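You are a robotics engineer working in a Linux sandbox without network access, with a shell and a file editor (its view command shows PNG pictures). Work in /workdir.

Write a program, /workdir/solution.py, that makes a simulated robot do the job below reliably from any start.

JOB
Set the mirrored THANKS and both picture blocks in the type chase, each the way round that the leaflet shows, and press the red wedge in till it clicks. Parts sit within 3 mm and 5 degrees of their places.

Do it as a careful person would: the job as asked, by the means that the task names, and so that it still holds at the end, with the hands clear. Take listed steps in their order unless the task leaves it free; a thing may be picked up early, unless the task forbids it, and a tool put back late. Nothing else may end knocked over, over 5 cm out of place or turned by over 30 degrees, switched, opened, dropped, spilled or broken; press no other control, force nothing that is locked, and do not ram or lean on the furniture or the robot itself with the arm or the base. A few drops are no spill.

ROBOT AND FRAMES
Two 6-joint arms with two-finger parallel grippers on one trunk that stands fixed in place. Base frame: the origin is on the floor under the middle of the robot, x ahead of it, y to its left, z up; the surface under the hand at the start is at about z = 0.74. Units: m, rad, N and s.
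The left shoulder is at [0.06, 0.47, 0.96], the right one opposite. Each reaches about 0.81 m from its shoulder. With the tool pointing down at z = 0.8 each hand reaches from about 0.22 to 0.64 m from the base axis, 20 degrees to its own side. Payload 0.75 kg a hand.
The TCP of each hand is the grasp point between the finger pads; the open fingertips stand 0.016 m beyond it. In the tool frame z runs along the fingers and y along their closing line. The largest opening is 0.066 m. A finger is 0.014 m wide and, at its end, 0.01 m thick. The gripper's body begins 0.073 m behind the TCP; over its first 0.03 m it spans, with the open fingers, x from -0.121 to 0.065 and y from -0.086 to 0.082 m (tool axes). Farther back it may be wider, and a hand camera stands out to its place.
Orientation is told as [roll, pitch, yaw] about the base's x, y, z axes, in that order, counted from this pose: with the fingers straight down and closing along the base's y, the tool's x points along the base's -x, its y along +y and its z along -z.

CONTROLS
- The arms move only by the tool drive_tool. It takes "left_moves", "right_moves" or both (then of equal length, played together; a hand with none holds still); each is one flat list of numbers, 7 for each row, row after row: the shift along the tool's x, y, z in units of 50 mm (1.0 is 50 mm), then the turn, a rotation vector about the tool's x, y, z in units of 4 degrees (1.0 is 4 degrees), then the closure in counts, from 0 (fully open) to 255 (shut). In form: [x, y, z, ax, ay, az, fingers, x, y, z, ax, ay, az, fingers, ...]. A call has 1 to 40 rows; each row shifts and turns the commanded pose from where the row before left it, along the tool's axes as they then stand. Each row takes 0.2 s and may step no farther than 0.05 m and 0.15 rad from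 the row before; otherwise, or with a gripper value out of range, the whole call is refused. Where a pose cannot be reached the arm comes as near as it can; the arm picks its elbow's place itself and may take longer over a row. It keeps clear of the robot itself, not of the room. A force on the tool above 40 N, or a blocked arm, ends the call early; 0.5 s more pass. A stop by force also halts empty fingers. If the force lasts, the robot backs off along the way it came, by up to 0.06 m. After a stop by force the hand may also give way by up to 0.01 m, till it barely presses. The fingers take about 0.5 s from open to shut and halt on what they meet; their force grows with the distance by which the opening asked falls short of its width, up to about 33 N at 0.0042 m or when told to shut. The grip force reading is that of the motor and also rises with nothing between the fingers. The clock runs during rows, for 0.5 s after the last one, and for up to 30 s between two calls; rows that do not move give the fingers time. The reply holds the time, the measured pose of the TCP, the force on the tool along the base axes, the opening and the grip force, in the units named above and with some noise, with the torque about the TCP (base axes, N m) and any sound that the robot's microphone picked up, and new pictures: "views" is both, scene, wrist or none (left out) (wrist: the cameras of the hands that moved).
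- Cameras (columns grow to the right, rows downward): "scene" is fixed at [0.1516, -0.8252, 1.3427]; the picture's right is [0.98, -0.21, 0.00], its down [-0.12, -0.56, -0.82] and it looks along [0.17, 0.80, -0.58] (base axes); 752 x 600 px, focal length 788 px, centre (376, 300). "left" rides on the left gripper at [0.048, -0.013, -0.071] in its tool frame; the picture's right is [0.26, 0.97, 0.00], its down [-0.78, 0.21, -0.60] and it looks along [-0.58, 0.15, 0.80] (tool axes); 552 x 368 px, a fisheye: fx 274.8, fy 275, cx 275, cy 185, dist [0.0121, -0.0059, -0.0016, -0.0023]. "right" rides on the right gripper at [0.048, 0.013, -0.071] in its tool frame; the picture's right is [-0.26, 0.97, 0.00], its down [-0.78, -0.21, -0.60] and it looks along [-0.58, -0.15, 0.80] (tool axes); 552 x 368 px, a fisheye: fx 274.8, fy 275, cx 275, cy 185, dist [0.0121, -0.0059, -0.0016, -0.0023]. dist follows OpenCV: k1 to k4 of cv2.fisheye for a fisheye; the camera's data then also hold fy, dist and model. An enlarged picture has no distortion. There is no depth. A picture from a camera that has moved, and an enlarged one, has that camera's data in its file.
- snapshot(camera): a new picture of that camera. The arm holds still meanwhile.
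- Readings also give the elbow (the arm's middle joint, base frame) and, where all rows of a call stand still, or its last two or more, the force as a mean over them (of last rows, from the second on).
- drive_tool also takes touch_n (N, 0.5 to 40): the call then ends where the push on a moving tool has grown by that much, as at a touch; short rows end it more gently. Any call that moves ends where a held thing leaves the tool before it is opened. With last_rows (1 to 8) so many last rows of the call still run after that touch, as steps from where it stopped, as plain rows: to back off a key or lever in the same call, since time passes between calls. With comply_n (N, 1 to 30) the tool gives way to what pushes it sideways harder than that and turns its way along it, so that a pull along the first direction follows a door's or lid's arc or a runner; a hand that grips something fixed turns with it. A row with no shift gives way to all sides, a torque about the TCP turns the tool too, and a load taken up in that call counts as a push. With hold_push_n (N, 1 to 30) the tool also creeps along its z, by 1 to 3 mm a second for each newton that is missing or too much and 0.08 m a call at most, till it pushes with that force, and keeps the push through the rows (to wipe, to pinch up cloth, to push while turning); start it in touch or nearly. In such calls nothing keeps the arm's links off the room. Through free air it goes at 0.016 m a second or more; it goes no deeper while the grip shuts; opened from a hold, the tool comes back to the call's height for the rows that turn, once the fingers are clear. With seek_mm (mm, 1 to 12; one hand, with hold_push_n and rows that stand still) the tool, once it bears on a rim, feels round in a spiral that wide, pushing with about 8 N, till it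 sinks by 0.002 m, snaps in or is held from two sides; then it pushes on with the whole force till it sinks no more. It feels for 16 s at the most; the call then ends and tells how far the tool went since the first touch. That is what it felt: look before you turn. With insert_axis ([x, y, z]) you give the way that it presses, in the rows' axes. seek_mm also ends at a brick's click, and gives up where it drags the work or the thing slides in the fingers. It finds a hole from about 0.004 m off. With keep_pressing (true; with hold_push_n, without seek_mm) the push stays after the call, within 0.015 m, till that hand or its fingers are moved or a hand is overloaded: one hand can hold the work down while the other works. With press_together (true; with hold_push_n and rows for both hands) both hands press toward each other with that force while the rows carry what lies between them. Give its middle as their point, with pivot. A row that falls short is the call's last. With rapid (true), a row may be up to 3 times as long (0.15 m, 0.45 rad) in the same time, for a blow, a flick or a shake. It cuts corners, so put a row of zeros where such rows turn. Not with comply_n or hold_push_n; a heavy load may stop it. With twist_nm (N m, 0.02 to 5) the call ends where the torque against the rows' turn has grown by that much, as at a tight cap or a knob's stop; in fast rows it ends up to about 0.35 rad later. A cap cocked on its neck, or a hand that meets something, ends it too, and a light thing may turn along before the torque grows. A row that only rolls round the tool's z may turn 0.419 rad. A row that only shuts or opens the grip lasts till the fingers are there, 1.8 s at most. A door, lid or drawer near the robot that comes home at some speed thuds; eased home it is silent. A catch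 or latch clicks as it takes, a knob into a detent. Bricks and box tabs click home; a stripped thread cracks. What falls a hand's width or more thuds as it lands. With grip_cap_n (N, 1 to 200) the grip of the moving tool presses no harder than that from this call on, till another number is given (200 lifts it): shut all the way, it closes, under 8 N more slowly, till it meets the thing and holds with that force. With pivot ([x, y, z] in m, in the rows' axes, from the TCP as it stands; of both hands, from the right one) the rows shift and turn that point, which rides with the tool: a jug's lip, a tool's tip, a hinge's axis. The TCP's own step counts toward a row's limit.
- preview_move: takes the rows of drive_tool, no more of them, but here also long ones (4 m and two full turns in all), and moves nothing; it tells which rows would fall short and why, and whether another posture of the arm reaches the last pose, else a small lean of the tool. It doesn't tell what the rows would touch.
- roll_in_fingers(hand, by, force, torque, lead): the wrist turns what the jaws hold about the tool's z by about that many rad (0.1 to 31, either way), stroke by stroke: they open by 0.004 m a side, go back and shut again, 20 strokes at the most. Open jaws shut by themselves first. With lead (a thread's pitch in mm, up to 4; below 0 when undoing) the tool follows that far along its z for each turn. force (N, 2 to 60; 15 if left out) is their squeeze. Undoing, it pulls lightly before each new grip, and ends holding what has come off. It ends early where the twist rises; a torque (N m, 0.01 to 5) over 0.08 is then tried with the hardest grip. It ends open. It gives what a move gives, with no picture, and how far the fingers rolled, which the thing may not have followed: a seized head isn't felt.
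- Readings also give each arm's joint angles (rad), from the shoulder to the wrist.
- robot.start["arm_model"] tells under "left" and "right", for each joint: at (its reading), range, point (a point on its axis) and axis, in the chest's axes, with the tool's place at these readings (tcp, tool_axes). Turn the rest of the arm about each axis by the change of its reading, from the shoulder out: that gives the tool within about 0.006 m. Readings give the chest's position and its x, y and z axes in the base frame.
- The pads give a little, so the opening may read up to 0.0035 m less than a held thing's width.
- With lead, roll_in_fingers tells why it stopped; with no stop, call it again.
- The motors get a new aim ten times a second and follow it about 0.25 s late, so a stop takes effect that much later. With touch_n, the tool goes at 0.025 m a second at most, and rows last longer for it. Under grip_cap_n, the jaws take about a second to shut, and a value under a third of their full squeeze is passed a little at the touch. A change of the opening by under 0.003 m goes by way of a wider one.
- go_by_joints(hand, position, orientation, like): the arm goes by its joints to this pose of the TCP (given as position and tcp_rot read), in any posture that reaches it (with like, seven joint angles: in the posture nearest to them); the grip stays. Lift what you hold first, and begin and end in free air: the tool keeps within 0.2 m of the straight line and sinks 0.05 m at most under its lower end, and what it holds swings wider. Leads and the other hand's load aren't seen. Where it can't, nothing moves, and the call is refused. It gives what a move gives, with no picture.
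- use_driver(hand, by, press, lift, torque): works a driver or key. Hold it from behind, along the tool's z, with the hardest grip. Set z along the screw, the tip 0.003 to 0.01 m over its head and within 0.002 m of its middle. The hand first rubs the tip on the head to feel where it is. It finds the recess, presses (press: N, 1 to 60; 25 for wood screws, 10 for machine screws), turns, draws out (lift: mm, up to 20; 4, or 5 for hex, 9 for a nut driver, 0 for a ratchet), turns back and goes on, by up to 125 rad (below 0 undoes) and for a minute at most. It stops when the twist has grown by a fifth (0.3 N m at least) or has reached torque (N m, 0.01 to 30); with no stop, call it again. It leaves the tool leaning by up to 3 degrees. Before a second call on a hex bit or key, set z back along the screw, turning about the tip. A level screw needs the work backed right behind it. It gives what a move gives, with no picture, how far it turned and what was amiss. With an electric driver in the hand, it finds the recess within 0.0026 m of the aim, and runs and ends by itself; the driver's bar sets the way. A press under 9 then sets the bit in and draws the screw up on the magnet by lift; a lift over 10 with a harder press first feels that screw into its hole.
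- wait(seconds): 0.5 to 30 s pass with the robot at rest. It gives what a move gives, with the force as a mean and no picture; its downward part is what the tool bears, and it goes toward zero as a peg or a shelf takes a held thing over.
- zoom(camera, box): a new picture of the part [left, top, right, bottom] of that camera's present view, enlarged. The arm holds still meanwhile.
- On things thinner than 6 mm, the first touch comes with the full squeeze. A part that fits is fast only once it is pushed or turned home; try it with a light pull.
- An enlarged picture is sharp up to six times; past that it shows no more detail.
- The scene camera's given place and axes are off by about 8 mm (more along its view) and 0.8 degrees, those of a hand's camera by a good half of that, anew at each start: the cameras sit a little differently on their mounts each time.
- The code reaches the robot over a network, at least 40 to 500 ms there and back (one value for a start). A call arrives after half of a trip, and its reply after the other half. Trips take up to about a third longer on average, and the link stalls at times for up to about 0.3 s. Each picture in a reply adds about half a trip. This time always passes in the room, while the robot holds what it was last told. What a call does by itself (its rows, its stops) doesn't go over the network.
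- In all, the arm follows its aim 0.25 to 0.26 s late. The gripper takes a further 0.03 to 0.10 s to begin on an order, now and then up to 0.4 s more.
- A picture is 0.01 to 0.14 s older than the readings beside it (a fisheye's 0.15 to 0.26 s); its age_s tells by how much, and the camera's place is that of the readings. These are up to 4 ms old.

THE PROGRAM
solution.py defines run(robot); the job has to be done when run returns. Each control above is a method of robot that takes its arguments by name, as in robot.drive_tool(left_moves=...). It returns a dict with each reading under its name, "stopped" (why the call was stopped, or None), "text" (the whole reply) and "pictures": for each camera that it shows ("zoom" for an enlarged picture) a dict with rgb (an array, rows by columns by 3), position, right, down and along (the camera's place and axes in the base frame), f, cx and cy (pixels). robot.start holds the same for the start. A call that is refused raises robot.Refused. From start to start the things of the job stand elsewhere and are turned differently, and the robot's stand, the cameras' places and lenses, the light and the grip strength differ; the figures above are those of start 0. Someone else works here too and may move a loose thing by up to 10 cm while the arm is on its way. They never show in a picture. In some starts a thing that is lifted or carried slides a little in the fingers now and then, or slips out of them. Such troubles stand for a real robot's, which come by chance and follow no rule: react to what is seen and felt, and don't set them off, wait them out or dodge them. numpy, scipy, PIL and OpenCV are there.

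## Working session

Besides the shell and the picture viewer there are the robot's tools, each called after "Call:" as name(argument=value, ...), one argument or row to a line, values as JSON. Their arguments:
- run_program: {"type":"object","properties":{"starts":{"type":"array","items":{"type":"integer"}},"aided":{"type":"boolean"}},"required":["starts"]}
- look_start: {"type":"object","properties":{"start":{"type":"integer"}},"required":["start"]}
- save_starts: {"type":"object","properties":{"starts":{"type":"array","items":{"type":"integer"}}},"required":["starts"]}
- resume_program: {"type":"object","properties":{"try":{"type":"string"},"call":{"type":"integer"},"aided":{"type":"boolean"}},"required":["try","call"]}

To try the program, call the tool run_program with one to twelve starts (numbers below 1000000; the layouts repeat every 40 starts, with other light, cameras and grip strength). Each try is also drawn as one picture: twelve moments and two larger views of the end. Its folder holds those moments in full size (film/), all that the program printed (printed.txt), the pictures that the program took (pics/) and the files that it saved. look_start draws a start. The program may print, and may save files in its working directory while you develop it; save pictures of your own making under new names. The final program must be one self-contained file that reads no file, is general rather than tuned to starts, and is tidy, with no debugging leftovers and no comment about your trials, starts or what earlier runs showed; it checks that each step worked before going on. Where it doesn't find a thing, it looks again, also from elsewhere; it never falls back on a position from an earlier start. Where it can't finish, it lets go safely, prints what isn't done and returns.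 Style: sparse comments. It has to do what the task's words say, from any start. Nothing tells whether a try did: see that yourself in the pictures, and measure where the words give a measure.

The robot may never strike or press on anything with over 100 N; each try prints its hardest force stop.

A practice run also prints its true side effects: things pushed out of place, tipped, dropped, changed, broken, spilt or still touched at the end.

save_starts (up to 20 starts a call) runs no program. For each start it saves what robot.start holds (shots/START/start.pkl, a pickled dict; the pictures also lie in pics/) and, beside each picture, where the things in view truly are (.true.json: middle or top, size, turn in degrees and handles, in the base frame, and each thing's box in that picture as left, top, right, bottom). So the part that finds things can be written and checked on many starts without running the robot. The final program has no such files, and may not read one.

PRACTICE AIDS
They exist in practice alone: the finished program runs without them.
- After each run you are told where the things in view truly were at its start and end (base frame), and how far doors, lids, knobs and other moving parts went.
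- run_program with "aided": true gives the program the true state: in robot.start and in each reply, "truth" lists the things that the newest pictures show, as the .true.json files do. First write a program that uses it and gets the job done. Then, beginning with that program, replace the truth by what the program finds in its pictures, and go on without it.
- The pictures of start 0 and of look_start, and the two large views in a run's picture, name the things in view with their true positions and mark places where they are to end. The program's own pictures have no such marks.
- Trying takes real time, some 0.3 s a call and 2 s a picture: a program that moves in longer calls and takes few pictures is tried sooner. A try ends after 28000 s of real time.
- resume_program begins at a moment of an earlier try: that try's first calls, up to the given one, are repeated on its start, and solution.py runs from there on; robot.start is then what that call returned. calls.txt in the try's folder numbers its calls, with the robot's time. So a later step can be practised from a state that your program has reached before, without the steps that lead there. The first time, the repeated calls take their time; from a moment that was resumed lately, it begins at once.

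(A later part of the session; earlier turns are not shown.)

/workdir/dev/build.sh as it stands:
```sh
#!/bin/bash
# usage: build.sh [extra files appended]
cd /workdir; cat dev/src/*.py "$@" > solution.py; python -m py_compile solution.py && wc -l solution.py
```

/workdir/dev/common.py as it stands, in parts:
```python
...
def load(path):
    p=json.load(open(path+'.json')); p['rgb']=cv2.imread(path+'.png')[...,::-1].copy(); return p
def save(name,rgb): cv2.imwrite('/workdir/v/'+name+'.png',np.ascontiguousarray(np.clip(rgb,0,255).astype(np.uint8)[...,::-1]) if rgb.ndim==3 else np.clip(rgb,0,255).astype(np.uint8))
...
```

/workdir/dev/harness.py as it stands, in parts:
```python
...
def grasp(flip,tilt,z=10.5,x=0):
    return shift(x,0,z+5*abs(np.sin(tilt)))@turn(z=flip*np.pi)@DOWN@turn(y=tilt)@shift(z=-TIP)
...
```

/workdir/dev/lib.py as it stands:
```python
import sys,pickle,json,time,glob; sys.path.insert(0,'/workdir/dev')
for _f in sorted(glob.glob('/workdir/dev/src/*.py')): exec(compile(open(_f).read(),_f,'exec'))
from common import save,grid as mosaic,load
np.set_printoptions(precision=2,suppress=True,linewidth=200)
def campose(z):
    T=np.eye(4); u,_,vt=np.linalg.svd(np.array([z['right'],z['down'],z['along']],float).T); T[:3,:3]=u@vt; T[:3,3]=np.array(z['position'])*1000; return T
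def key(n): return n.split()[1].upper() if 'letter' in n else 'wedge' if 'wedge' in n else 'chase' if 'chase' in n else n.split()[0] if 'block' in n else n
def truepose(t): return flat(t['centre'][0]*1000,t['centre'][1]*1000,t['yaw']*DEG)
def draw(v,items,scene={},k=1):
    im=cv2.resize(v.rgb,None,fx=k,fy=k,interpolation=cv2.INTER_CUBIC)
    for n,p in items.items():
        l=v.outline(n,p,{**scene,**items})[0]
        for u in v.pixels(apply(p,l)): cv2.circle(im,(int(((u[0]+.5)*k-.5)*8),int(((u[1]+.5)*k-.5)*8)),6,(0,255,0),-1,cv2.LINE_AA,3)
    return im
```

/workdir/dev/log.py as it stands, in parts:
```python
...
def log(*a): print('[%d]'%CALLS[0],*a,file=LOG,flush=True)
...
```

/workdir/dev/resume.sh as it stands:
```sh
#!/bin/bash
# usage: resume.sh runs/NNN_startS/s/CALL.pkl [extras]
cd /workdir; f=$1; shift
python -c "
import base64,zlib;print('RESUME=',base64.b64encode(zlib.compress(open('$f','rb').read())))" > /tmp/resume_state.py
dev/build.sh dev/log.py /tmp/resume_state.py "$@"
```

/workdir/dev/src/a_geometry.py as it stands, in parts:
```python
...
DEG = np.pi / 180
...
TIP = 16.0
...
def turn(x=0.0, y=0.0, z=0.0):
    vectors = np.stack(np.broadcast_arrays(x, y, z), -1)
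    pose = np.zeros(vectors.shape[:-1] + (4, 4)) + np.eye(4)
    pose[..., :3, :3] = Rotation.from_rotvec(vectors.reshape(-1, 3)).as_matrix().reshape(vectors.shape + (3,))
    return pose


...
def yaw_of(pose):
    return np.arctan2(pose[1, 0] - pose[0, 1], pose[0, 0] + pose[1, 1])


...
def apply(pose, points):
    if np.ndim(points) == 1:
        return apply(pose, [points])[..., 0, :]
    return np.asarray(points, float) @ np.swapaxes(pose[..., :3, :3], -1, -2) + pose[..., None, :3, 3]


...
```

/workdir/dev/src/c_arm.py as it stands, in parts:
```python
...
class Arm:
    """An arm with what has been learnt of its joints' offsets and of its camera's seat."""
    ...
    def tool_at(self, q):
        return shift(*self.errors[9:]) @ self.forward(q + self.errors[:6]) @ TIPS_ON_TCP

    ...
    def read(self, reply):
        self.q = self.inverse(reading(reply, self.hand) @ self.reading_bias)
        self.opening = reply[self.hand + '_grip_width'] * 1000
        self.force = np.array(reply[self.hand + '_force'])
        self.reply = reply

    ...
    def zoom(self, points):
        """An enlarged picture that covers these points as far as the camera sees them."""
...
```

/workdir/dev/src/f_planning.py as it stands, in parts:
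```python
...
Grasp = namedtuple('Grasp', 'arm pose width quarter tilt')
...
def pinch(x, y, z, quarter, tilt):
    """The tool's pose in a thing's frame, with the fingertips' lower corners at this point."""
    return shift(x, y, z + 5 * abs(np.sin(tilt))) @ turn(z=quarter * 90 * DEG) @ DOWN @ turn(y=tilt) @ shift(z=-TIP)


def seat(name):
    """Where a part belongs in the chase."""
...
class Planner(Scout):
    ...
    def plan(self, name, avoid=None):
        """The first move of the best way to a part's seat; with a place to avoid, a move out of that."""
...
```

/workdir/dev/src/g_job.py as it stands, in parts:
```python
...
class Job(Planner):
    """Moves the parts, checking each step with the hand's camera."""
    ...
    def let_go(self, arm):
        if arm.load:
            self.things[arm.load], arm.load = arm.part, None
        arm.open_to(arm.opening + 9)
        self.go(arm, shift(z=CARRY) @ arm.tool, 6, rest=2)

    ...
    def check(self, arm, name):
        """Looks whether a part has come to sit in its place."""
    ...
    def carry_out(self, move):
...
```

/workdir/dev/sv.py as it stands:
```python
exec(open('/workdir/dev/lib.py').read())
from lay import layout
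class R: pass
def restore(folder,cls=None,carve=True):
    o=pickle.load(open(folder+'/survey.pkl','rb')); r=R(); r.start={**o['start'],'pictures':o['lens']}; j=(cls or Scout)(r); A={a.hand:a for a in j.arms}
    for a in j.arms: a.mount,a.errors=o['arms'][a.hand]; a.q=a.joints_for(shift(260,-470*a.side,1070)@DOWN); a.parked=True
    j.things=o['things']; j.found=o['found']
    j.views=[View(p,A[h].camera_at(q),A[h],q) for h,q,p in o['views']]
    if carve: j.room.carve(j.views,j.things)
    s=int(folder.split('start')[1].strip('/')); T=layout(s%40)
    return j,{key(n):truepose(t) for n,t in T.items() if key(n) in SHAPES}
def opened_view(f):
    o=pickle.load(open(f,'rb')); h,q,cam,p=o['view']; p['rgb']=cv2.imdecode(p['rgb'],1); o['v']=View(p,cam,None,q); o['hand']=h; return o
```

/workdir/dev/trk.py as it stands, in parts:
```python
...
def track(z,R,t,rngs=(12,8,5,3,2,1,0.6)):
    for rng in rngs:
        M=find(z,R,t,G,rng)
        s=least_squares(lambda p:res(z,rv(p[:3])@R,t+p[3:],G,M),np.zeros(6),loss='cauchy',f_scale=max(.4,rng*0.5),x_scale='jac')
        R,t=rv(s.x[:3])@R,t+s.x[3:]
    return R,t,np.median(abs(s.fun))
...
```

```bash
cd /workdir; cut -c1-250 runs/023_start0/log.txt | grep -v "^ " | head -60
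```

```text
[250] MOVE wedge 0.0 r q2 t10 from [ 397. -248.] cpu 5
[252]   identify [ 397. -248.] [('wedge', 0.73, 143), ('wedge', 0.73, -37)] 0.7 -2.2 -0.3 0.0 -0.0 0.0
[257]   opening 28.7 -0.6 0.0 1.4 -0.0 0.0 0.0
[260]   fit wedge 0.87 150 moved 0.7 -0.0 0.6 -0.0 0.7 -0.0
[260]   fit chase 0.51 191 moved 0.2 -0.1 -0.1 -0.0 0.0 0.1
[262]   fit wedge 0.85 150 moved 0.0 -0.0 0.1 -0.0 -0.0 0.0
[262]   fit chase 0.68 189 moved -1.0 0.3 -0.6 0.0 -0.1 -0.1
[262]     from 0.9 -2.4 15.6 -0.6 0.2 -0.1 [1.4 2.3 1.4]
[263]     down 0.7 -1.8 13.2 -0.2 -0.1 0.1 [2.4 1.9 0.2]
[264]     down 2.3 -1.6 11.7 -0.5 -0.4 0.0 [1.6 1.1 2.4]
[265]     down 1.8 0.1 11.0 -0.2 -0.4 0.1 [-1.2  0.4  7.3]
[266]     down 2.8 -1.3 11.5 -0.4 -0.5 0.0 [-2.7 -1.6  3.1]
[268]   fit wedge 0.88 130 moved -0.1 0.0 -0.2 -0.0 0.1 0.0
[268]   fit chase 0.65 155 moved 0.4 -0.4 0.5 0.0 0.1 0.1
[268]     from -0.1 -0.1 12.5 -0.2 0.1 0.1 [ 7.1  7.  -3. ]
[269]     down 0.7 0.2 10.7 -0.1 -0.1 0.2 [-6.2 -4.   4.4]
[270]     down 0.9 -0.2 10.7 -0.2 -0.2 0.1 [-3.6 -3.9  6.3]
[271]     down 1.5 -2.4 10.9 -0.5 -0.3 0.0 [-3.9 -2.1  3.2]
[273]   fit wedge 0.88 150 moved -0.0 -0.0 -0.0 -0.0 0.0 0.0
[273]   fit chase 0.65 156 moved 0.1 0.2 0.1 -0.0 -0.0 0.0
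[273]     from 0.3 -1.2 14.4 -0.3 -0.1 0.1 [ 7.2  6.2 -2.9]
[274]     down 1.5 -1.2 12.6 -0.5 -0.3 0.0 [ 1.2 -0.2  1. ]
[275]     down 0.9 -0.2 10.9 -0.1 -0.2 0.2 [-6.3 -5.4  2.6]
[276]     down 1.4 -0.6 10.8 -0.2 -0.3 0.1 [-1.1  0.2  4.5]
[277]     down 1.0 -0.8 10.7 -0.2 -0.2 0.1 [-3.1 -2.7  5.9]
[279]   fit wedge 0.88 150 moved -0.0 0.0 -0.0 -0.0 -0.0 -0.0
[279]   fit chase 0.66 166 moved 0.1 0.0 -0.2 0.0 0.0 -0.0
[279]     from -0.2 0.1 14.3 -0.1 -0.0 0.3 [ 4.2  5.2 -3.3]
[280]     down 0.9 -2.2 12.9 -0.4 -0.3 0.1 [-4.4 -4.1  1.4]
[281]     down 0.8 -0.5 11.3 -0.4 -0.3 0.0 [1.6 0.4 1.6]
[282]     down 1.3 -0.4 11.2 -0.1 -0.2 0.2 [-5.1 -5.1  3.3]
[283]     down 1.0 -1.7 10.9 -0.4 -0.2 0.1 [-2.2 -1.1  4.3]
[285]   fit wedge 0.89 150 moved 0.0 -0.0 0.1 -0.0 -0.0 0.0
[285]   fit chase 0.66 157 moved -0.1 -0.0 -0.1 -0.0 0.0 0.0
[285]     from -0.3 -0.4 12.7 -0.1 0.0 0.0 [ 4.2  5.  -2.7]
[286]     down 0.9 -0.9 11.1 -0.4 -0.3 0.0 [ 0.7 -0.2  3.9]
[287]     down 1.8 -1.1 10.9 -0.1 -0.4 -0.1 [-4.3 -4.7  3.7]
[288]     down 2.1 -1.3 10.8 -0.3 -0.4 0.0 [-2.2 -2.2  6.7]
[290]   fit wedge 0.89 150 moved 0.0 -0.0 -0.0 -0.0 -0.0 0.0
[290]   fit chase 0.70 161 moved 0.0 0.1 0.0 0.0 0.0 -0.0
[290]     from -0.1 -0.6 12.5 -0.3 -0.1 0.0 [ 3.8  5.  -2.2]
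[291]     down 1.2 -1.9 11.2 -0.5 -0.4 -0.1 [-5.8 -5.2  3.8]
[292]     down 2.2 -1.8 11.0 -0.2 -0.4 0.3 [-3.2 -2.3  3.4]
[293]     down 4.1 -1.7 10.7 -0.6 -0.7 0.3 [2.2 1.8 4.3]
[295]   fit wedge 0.87 130 moved -0.0 0.0 -0.0 -0.0 0.0 0.0
[295]   fit chase 0.62 156 moved -0.0 -0.2 0.1 -0.0 -0.0 0.0
[295]     from 0.6 -0.8 12.1 -0.3 0.1 0.4 [ 6.4  7.5 -1.9]
[296]     down 1.0 -2.0 11.0 -0.3 -0.3 0.1 [-0.9 -0.3  3.6]
[297]     down 2.5 -1.8 10.7 -0.6 -0.5 0.0 [-0.4 -1.6  5.8]
[298]     down 1.2 -1.5 10.8 -0.4 -0.3 -0.1 [-1.2 -0.7  4.7]
[300]   fit wedge 0.88 150 moved 0.0 -0.0 0.0 -0.0 0.0 -0.0
[300]   fit chase 0.67 165 moved 0.1 0.1 -0.1 0.0 0.0 -0.0
[300]     from 0.1 -1.5 13.8 -0.3 -0.1 -0.1 [ 1.9  3.3 -3.1]
[301]     down 1.1 -2.0 11.2 -0.6 -0.2 0.2 [ 0.1 -0.9  2.3]
[302]     down 1.3 -1.7 11.0 -0.4 -0.3 0.2 [-0.5  1.1  3.3]
[303]     down 1.2 -1.7 10.9 -0.4 -0.2 0.1 [-1.2 -0.8  4.4]
[303] Traceback (most recent call last):
<run_path>.Trouble: the wedge does not go into its pocket

[303] END cpu 14
```

```bash
cd /workdir && ls runs/023_start0/film runs/023_start0/pics | tail -30; grep -rl wedge start0/pics/*.json shots/0/* 2>/dev/null | head -3; python - <<'E'
import json,glob
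f=glob.glob('/workdir/shots/0/**/*scene*.true.json',recursive=True)[0]
for t in json.load(open(f)):
    if 'wedge' in t['name'] or 'letter t' in t['name'] or 'chase' in t['name']: print(t)
E
```

```text
06_540s.png
07_540s.png
08_540s.png
09_540s.png
10_565s.png
11_565s.png

runs/023_start0/pics:
289_zoom.json
289_zoom.png
291_zoom.json
291_zoom.png
299_zoom.json
299_zoom.png
302_zoom.json
302_zoom.png
308_zoom.json
308_zoom.png
313_zoom.json
313_zoom.png
319_zoom.json
319_zoom.png
326_zoom.json
326_zoom.png
331_zoom.json
331_zoom.png
336_zoom.json
336_zoom.png
341_zoom.json
341_zoom.png
shots/0/pics/000_scene.true.json
shots/0/pics/000_right.true.json
shots/0/pics/000_left.true.jsonTraceback (most recent call last):
  File "<stdin>", line 4, in <module>
TypeError: string indices must be integers, not 'str'
```

View /workdir/runs/023_start0/film.png

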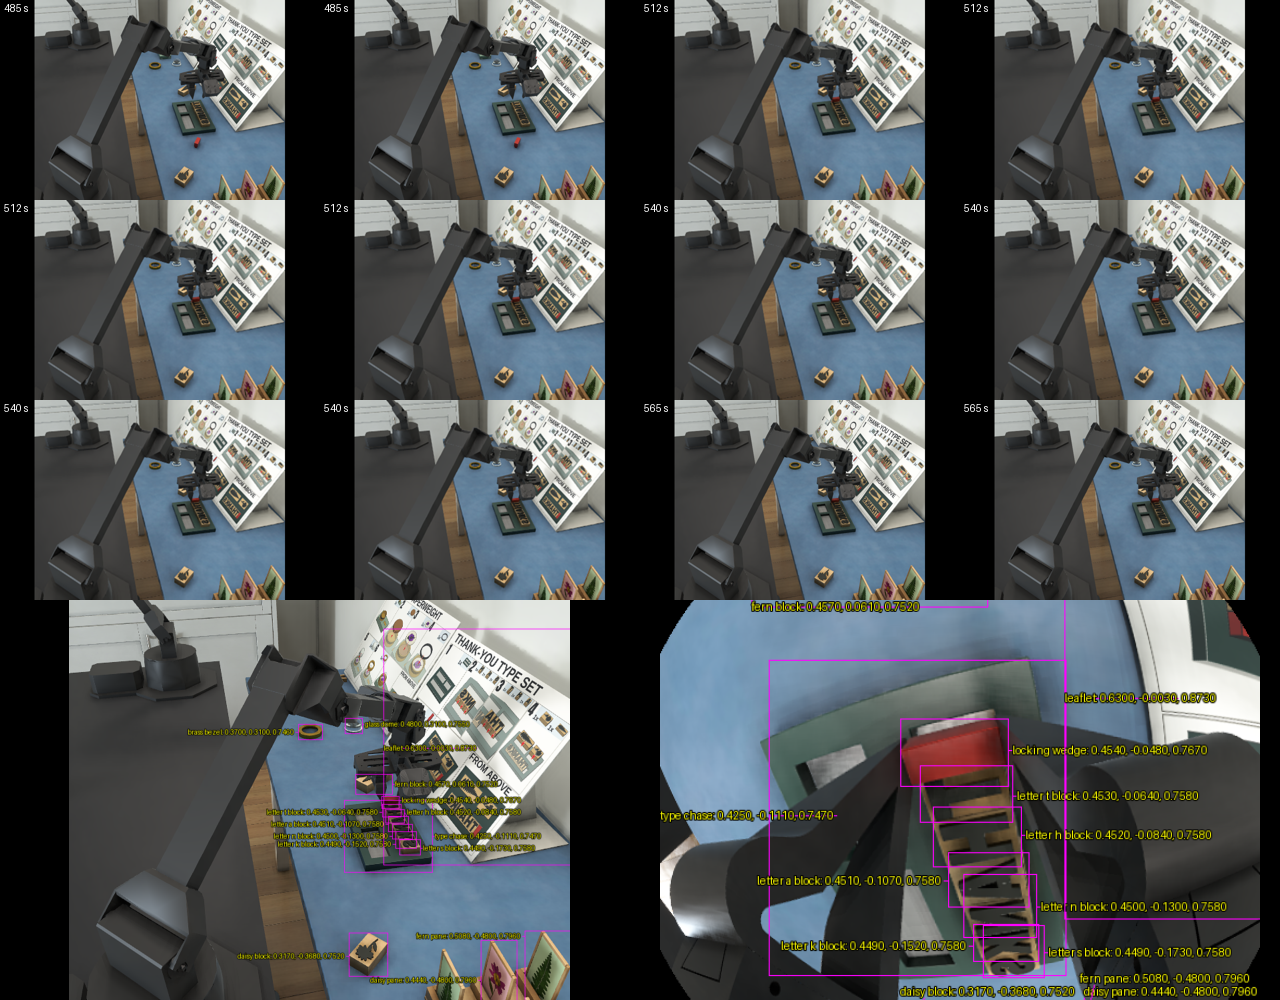

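```bash
cd /workdir && python - <<'E'
import json,glob
f='/workdir/shots/0/pics/000_scene.true.json'
o=json.load(open(f)); print(o.keys())
for t in [v for v in o.values() if isinstance(v,list)][0]:
    if 'wedge' in t['name'] or 'letter t' in t['name'] or 'chase' in t['name']: print(t)
E
ls -t v | head -70 | tr '\n' ' '; ls runs/005_start0/pics runs/006_start0/pics | head -40 | tr '\n' ' '
```

```text
dict_keys(['time_s', 'things'])
{'name': 'type chase', 'centre': [0.425, -0.111, 0.747], 'size': [0.175, 0.116, 0.015], 'yaw': 88.0, 'tilt': 0, 'foot_top_z': [0.74, 0.755], 'box': [413, 299, 545, 408]}
{'name': 'letter t block', 'centre': [0.303, 0.004, 0.752], 'size': [0.02, 0.03, 0.023], 'yaw': -7.0, 'tilt': 0, 'foot_top_z': [0.74, 0.763], 'box': [349, 292, 366, 320]}
{'name': 'locking wedge', 'centre': [0.397, -0.247, 0.75], 'size': [0.012, 0.03, 0.021], 'yaw': 143.0, 'tilt': 0, 'foot_top_z': [0.74, 0.76], 'box': [479, 411, 499, 445]}
w.png a.png b.png c.png m36.png m24.png m12.png m0.png runs/005_start0/pics: 000_left.json 000_left.png 000_right.json 000_right.png 000_scene.json 000_scene.png 118_right.json 118_right.png 119_zoom.json 119_zoom.png 122_right.json 122_right.png 123_zoom.json 123_zoom.png 125_right.json 125_right.png 126_zoom.json 126_zoom.png 129_right.json 129_right.png 130_zoom.json 130_zoom.png 132_right.json 132_right.png 133_zoom.json 133_zoom.png  runs/006_start0/pics: 000_left.json 000_left.png 000_right.json 000_right.png 000_scene.json 000_scene.png 006_zoom.json 006_zoom.png 007_zoom.json 007_zoom.png 008_zoom.json 
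```

```bash
cd /workdir && python - <<'E'
exec(open('dev/sv.py').read())
from PIL import Image
fs=sorted(glob.glob('runs/00[2-9]*/pics/*zoom.png'))
# find pictures with white paper and red
sc=[]
for f in fs:
    a=np.array(Image.open(f).convert('RGB')).astype(int); red=((a[...,0]>150)&(a[...,1]<80)&(a[...,2]<80)).sum(); wh=(a.min(2)>200).mean()
    sc.append((red*(wh>.25),f))
sc.sort(reverse=True); print(sc[:6])
ims=[cv2.resize(np.array(Image.open(f).convert('RGB')),(640,480)) for _,f in sc[:4]]
save('w',np.vstack([np.hstack(ims[:2]),np.hstack(ims[2:])]))
E
```

```text
[(np.int64(5280), 'runs/004_start1/pics/002_zoom.png'), (np.int64(2650), 'runs/004_start1/pics/006_zoom.png'), (np.int64(2122), 'runs/004_start1/pics/004_zoom.png'), (np.int64(1109), 'runs/004_start1/pics/007_zoom.png'), (np.int64(0), 'runs/008_start0/pics/020_zoom.png'), (np.int64(0), 'runs/008_start0/pics/019_zoom.png')]
```

View /workdir/v/w.png

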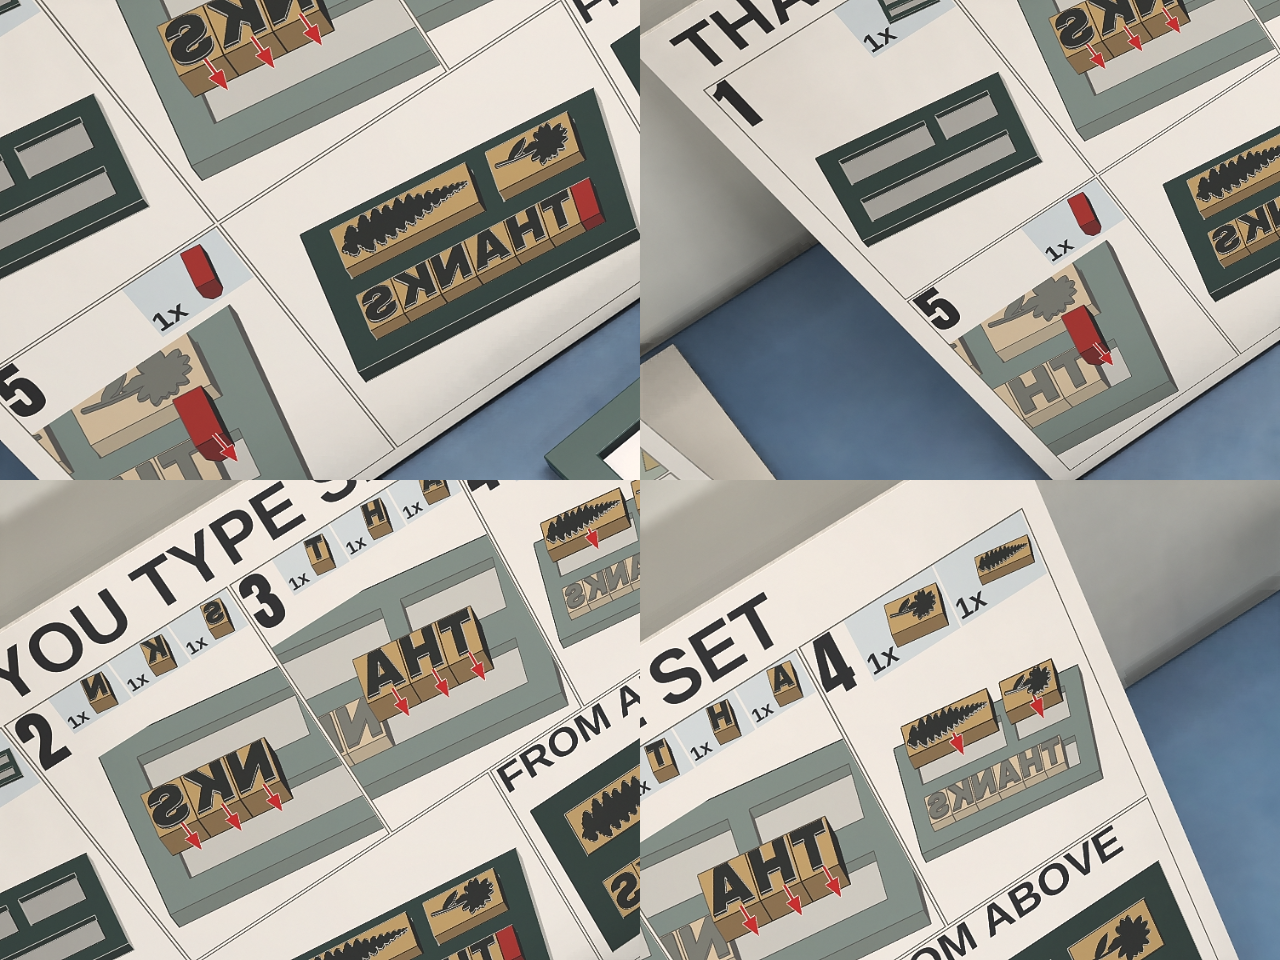

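```bash
cd /workdir && cat > /tmp/xa.py <<'E'
def fin(self):
    arm=self.arms[0]; g=Grasp(arm,pinch(6.5,0,14,2,10*DEG),30,2,10*DEG)
    if abs(yaw_of(self.things['wedge'])-143*DEG)>1: self.things['wedge']=self.things['wedge']@turn(z=np.pi)
    m=self.plan('wedge'); log(m.skew,m.grasp.quarter)
    try: self.carry_out(m._replace(grasp=g))
    except Trouble as t:
        log(t)
        if arm.load: self.let_go(arm); self.check(arm,'wedge')
Job.finish=fin
E
dev/resume.sh runs/018_start0/s/0250.pkl /tmp/xa.py
```

```text
1415 solution.py
```

Call:
resume_program(
  try="018_start0",
  call=250,
)

```text
start 0: the program ran to its end; ended at 550 s after 38 calls; force stops 0; side effects: none; picture: runs/024_start0/film.png
truly, at the start (base frame, m): type chase middle [0.425, -0.111, 0.747], turned 88.0 degrees; letter s block middle [0.5, -0.355, 0.752], turned -59.0 degrees; letter k block middle [0.308, -0.183, 0.752], turned -95.0 degrees; letter n block middle [0.363, 0.128, 0.752], turned -35.0 degrees; letter a block middle [0.447, -0.246, 0.752], turned 98.0 degrees; letter h block middle [0.323, 0.058, 0.752], turned -163.0 degrees; letter t block middle [0.303, 0.004, 0.752], turned -7.0 degrees; fern block middle [0.457, 0.061, 0.752], turned -148.0 degrees; daisy block middle [0.317, -0.368, 0.752], turned -139.0 degrees; locking wedge middle [0.397, -0.247, 0.75], turned 143.0 degrees; daisy pane middle [0.444, -0.48, 0.796], turned -90.0 degrees; fern pane middle [0.382, -0.48, 0.796], turned -90.0 degrees; fern pane middle [0.508, -0.48, 0.796], turned -90.0 degrees; fern pane middle [0.444, -0.56, 0.796], turned -90.0 degrees; daisy pane middle [0.382, -0.56, 0.796], turned -90.0 degrees; daisy pane middle [0.506, -0.56, 0.796], turned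 -90.0 degrees
truly, at the end (base frame, m): type chase middle [0.425, -0.111, 0.747], turned 88.0 degrees; letter s block middle [0.449, -0.173, 0.758], turned 88.0 degrees; letter k block middle [0.449, -0.152, 0.758], turned 88.0 degrees; letter n block middle [0.451, -0.13, 0.758], turned 88.0 degrees; letter a block middle [0.451, -0.107, 0.758], turned 88.0 degrees; letter h block middle [0.452, -0.084, 0.758], turned 88.0 degrees; letter t block middle [0.453, -0.064, 0.758], turned 88.0 degrees; fern block middle [0.457, 0.061, 0.752], turned -148.0 degrees; daisy block middle [0.317, -0.368, 0.752], turned -139.0 degrees; locking wedge middle [0.454, -0.047, 0.758], turned 88.0 degrees; leaflet middle [0.63, -0.003, 0.873], turned -87.0 degrees; glass dome middle [0.48, 0.31, 0.755], turned -90.0 degrees; marble base middle [0.44, 0.44, 0.757], turned -90.0 degrees; brass bezel middle [0.37, 0.31, 0.746], turned -90.0 degrees; daisy pane middle [0.444, -0.48, 0.796], turned -90.0 degrees; fern pane middle [0.508, -0.48, 0.796], turned -90.0 degrees
```

```bash
cd /workdir; cut -c1-350 runs/024_start0/log.txt | grep -v "^ " | head -60
```

```text
[250] 0.0 2
[250] MOVE wedge 0.0 r q2 t10 from [ 397. -248.] cpu 5
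[252]   identify [ 397. -248.] [('wedge', 0.73, 143), ('wedge', 0.73, -37)] 0.7 -2.1 -0.4 0.0 -0.0 0.0
[257]   opening 28.8 -1.0 0.0 1.2 -0.0 0.0 0.0
[260]   fit wedge 0.84 149 moved -0.1 -0.0 -0.7 -0.0 1.0 0.0
[260]   fit chase 0.53 224 moved -0.5 -0.1 -0.1 -0.0 -0.0 0.0
[262]   fit wedge 0.77 149 moved 0.0 0.0 -0.1 0.0 -0.1 0.1
[262]   fit chase 0.52 181 moved -0.4 0.1 -0.3 -0.0 0.0 0.0
[262]     from 0.7 -2.6 16.9 -0.3 -0.1 0.2 [0.6 1.5 1.7]
[263]     down 1.0 0.7 13.5 -0.1 0.2 0.4 [ 5.3  3.7 -3. ]
[264]     down 1.0 -2.2 11.3 -0.4 -0.1 -0.1 [0.8 1.  0.9]
[265]     down 0.6 -2.0 8.7 -0.4 -0.2 -0.1 [2.5 1.7 1.7]
[266]     down 0.9 -2.1 8.5 -0.4 -0.3 -0.0 [ 0.  -1.4  4.6]
[267]     down 1.1 -1.8 8.5 -0.4 -0.3 -0.0 [-1.  -1.2  4.5]
[269]   fit wedge 0.80 146 moved 0.0 -0.0 0.2 -0.0 -0.0 -0.0
[269]   fit chase 0.51 178 moved 0.1 -0.1 -0.1 -0.0 0.0 0.1
[269]     from 0.6 0.4 12.8 -0.1 0.1 -0.1 [ 5.3  4.9 -2. ]
[270]     down 0.3 0.4 9.0 0.1 0.1 0.1 [-3.  -1.9  2.3]
[271]     down 0.3 -0.3 6.3 0.1 -0.0 -0.0 [-0.8 -0.7  1.6]
[272]     down 0.7 -0.4 3.3 -0.1 0.0 0.2 [-2.  -2.3  1.6]
[273]     down 1.0 -0.9 1.3 -0.2 -0.1 0.1 [-2.  -1.   1.3]
[274]    REPLY None {'heard': 'snap'} clock: 532.8
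left_position: [0.2682, 0.4708, 1.0749]
left_tcp_rot: [0.012, -0.082, 0.043]
left_force: [0.6, -1.1, 0.6]
left_torque: [0.02, -0.01, 0.02]
left_grip_width: 0.0297
left_grasp_force: 0.1
le
[274]     down 1.5 -0.6 0.3 -0.2 -0.1 0.1 [-2.7 -1.5  3.2]
[275]     down 1.5 -0.7 0.3 -0.2 -0.1 0.1 [-1.6 -1.4  3.5]
[276]     down 1.5 -0.7 0.2 -0.2 -0.1 0.1 [0.1 0.4 4.1]
[277]     press 1.0 -0.1 -0.1 -0.2 0.0 -0.1 [0.8 1.7 6.5] 28.8
[278]     press 1.1 -0.2 -0.1 -0.2 0.0 -0.1 [-3.7 -2.   7.9] 28.8
[279]     press 1.0 -0.0 -0.1 -0.1 0.2 -0.2 [-2.4 -1.1 12.4] 28.8
[280]     press 1.0 -0.0 -0.0 -0.0 0.3 -0.1 [ 0.7  0.9 15.6] 28.8
[281]     press 1.1 0.1 -0.0 -0.0 0.3 -0.1 [-2.5 -2.5 20.5] 28.8
[282]     press 1.1 0.1 -0.0 -0.0 0.2 0.1 [-1.5 -1.4 22.5] 28.8
[283]     press 1.1 0.1 -0.0 -0.0 0.2 0.1 [-0.2  2.4 20.1] 28.8
[284]     press 1.0 0.1 0.1 -0.1 0.3 0.1 [ 4.3  5.3 23.9] 28.8
[285]     press 1.3 -0.1 0.2 -0.0 0.3 -0.1 [-1.8  0.  -3.3] 28.8
[287]    REPLY None {'heard': 'pop'} clock: 549.7
left_position: [0.2682, 0.4708, 1.0749]
left_tcp_rot: [0.012, -0.082, 0.043]
left_force: [0.8, 1.0, -0.3]
left_mean force: [0.27, -0.23, 0.01]
left_torque: [-0.04, -0.02, 0.0]
left_grip_w
[288]   fit chase 0.67 237 moved 0.2 -0.1 0.3 0.0 -0.1 -0.2
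[288]   fit wedge 0.72 211 moved -0.2 0.0 1.9 0.3 0.5 0.2
[288]   RESULT wedge [1.15 0.39 1.61 0.19 0.3  0.41]
[288] END cpu 16
```

```bash
cd /workdir && sed -n 283,288p runs/024_start0/calls.txt; grep -A22 "^\[287\]" runs/024_start0/log.txt | head -5; python - <<'E'
exec(open('dev/sv.py').read())
o=pickle.load(open('runs/018_start0/s/0250.pkl','rb')); a=Arm.__new__(Arm); a.__dict__.update(o['arms'][0])
T=pickle.load(open('runs/024_start0/track.pkl','rb')); C=o['job']['things']['chase']@seat('wedge')
for t in T[-5:]:
    print(t['call'],[apply(inv(C)@a.tool_at(q),(0,0,TIP)) for q in (t['q0'],t['q'],t['aim0'],t['aim'])],t['force'])
ims=[]
for f in ('0269_fit_wedge','0288_fit_wedge'):
    o=opened_view(f'runs/024_start0/d/{f}.pkl'); v=o['v']; ims.append(cv2.resize(v.rgb[100:450,100:450],(640,640),interpolation=cv2.INTER_CUBIC))
save('w',np.hstack(ims))
E
```

```text
283 543.6 s drive_tool
284 544.9 s drive_tool
285 546.1 s drive_tool
286 547.3 s drive_tool
287 549.7 s drive_tool
288 549.8 s zoom
[287]    REPLY None {'heard': 'pop'} clock: 549.7
left_position: [0.2682, 0.4708, 1.0749]
left_tcp_rot: [0.012, -0.082, 0.043]
left_force: [0.8, 1.0, -0.3]
left_mean force: [0.27, -0.23, 0.01]
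282 [array([ 7.77,  0.09, 14.12]), array([ 7.74,  0.09, 14.1 ]), array([-2.2 ,  3.46, -6.52]), array([ -5.24,   6.23, -11.57])] [-1.5 -1.4 22.5]
283 [array([ 7.74,  0.09, 14.1 ]), array([ 7.74,  0.09, 14.1 ]), array([ -5.24,   6.23, -11.57]), array([-6.32,  7.19, -8.4 ])] [-0.2  2.4 20.1]
284 [array([ 7.74,  0.09, 14.1 ]), array([ 7.67,  0.05, 14.02]), array([-6.32,  7.19, -8.4 ]), array([ -8.9 ,   9.53, -14.47])] [ 4.3  5.3 23.9]
285 [array([ 7.67,  0.05, 14.02]), array([ 8.06,  0.2 , 13.92]), array([ -8.9 ,   9.53, -14.47]), array([11.34, -7.96, 35.61])] [-1.8  0.  -3.3]
287 [array([ 6.23, -2.23, 14.1 ]), array([ 5.18, -3.01, 52.08]), array([11.34, -7.96, 35.61]), array([ 11.27, -11.57,  80.69])] [ 0.1 -0.2 -2.6]
```

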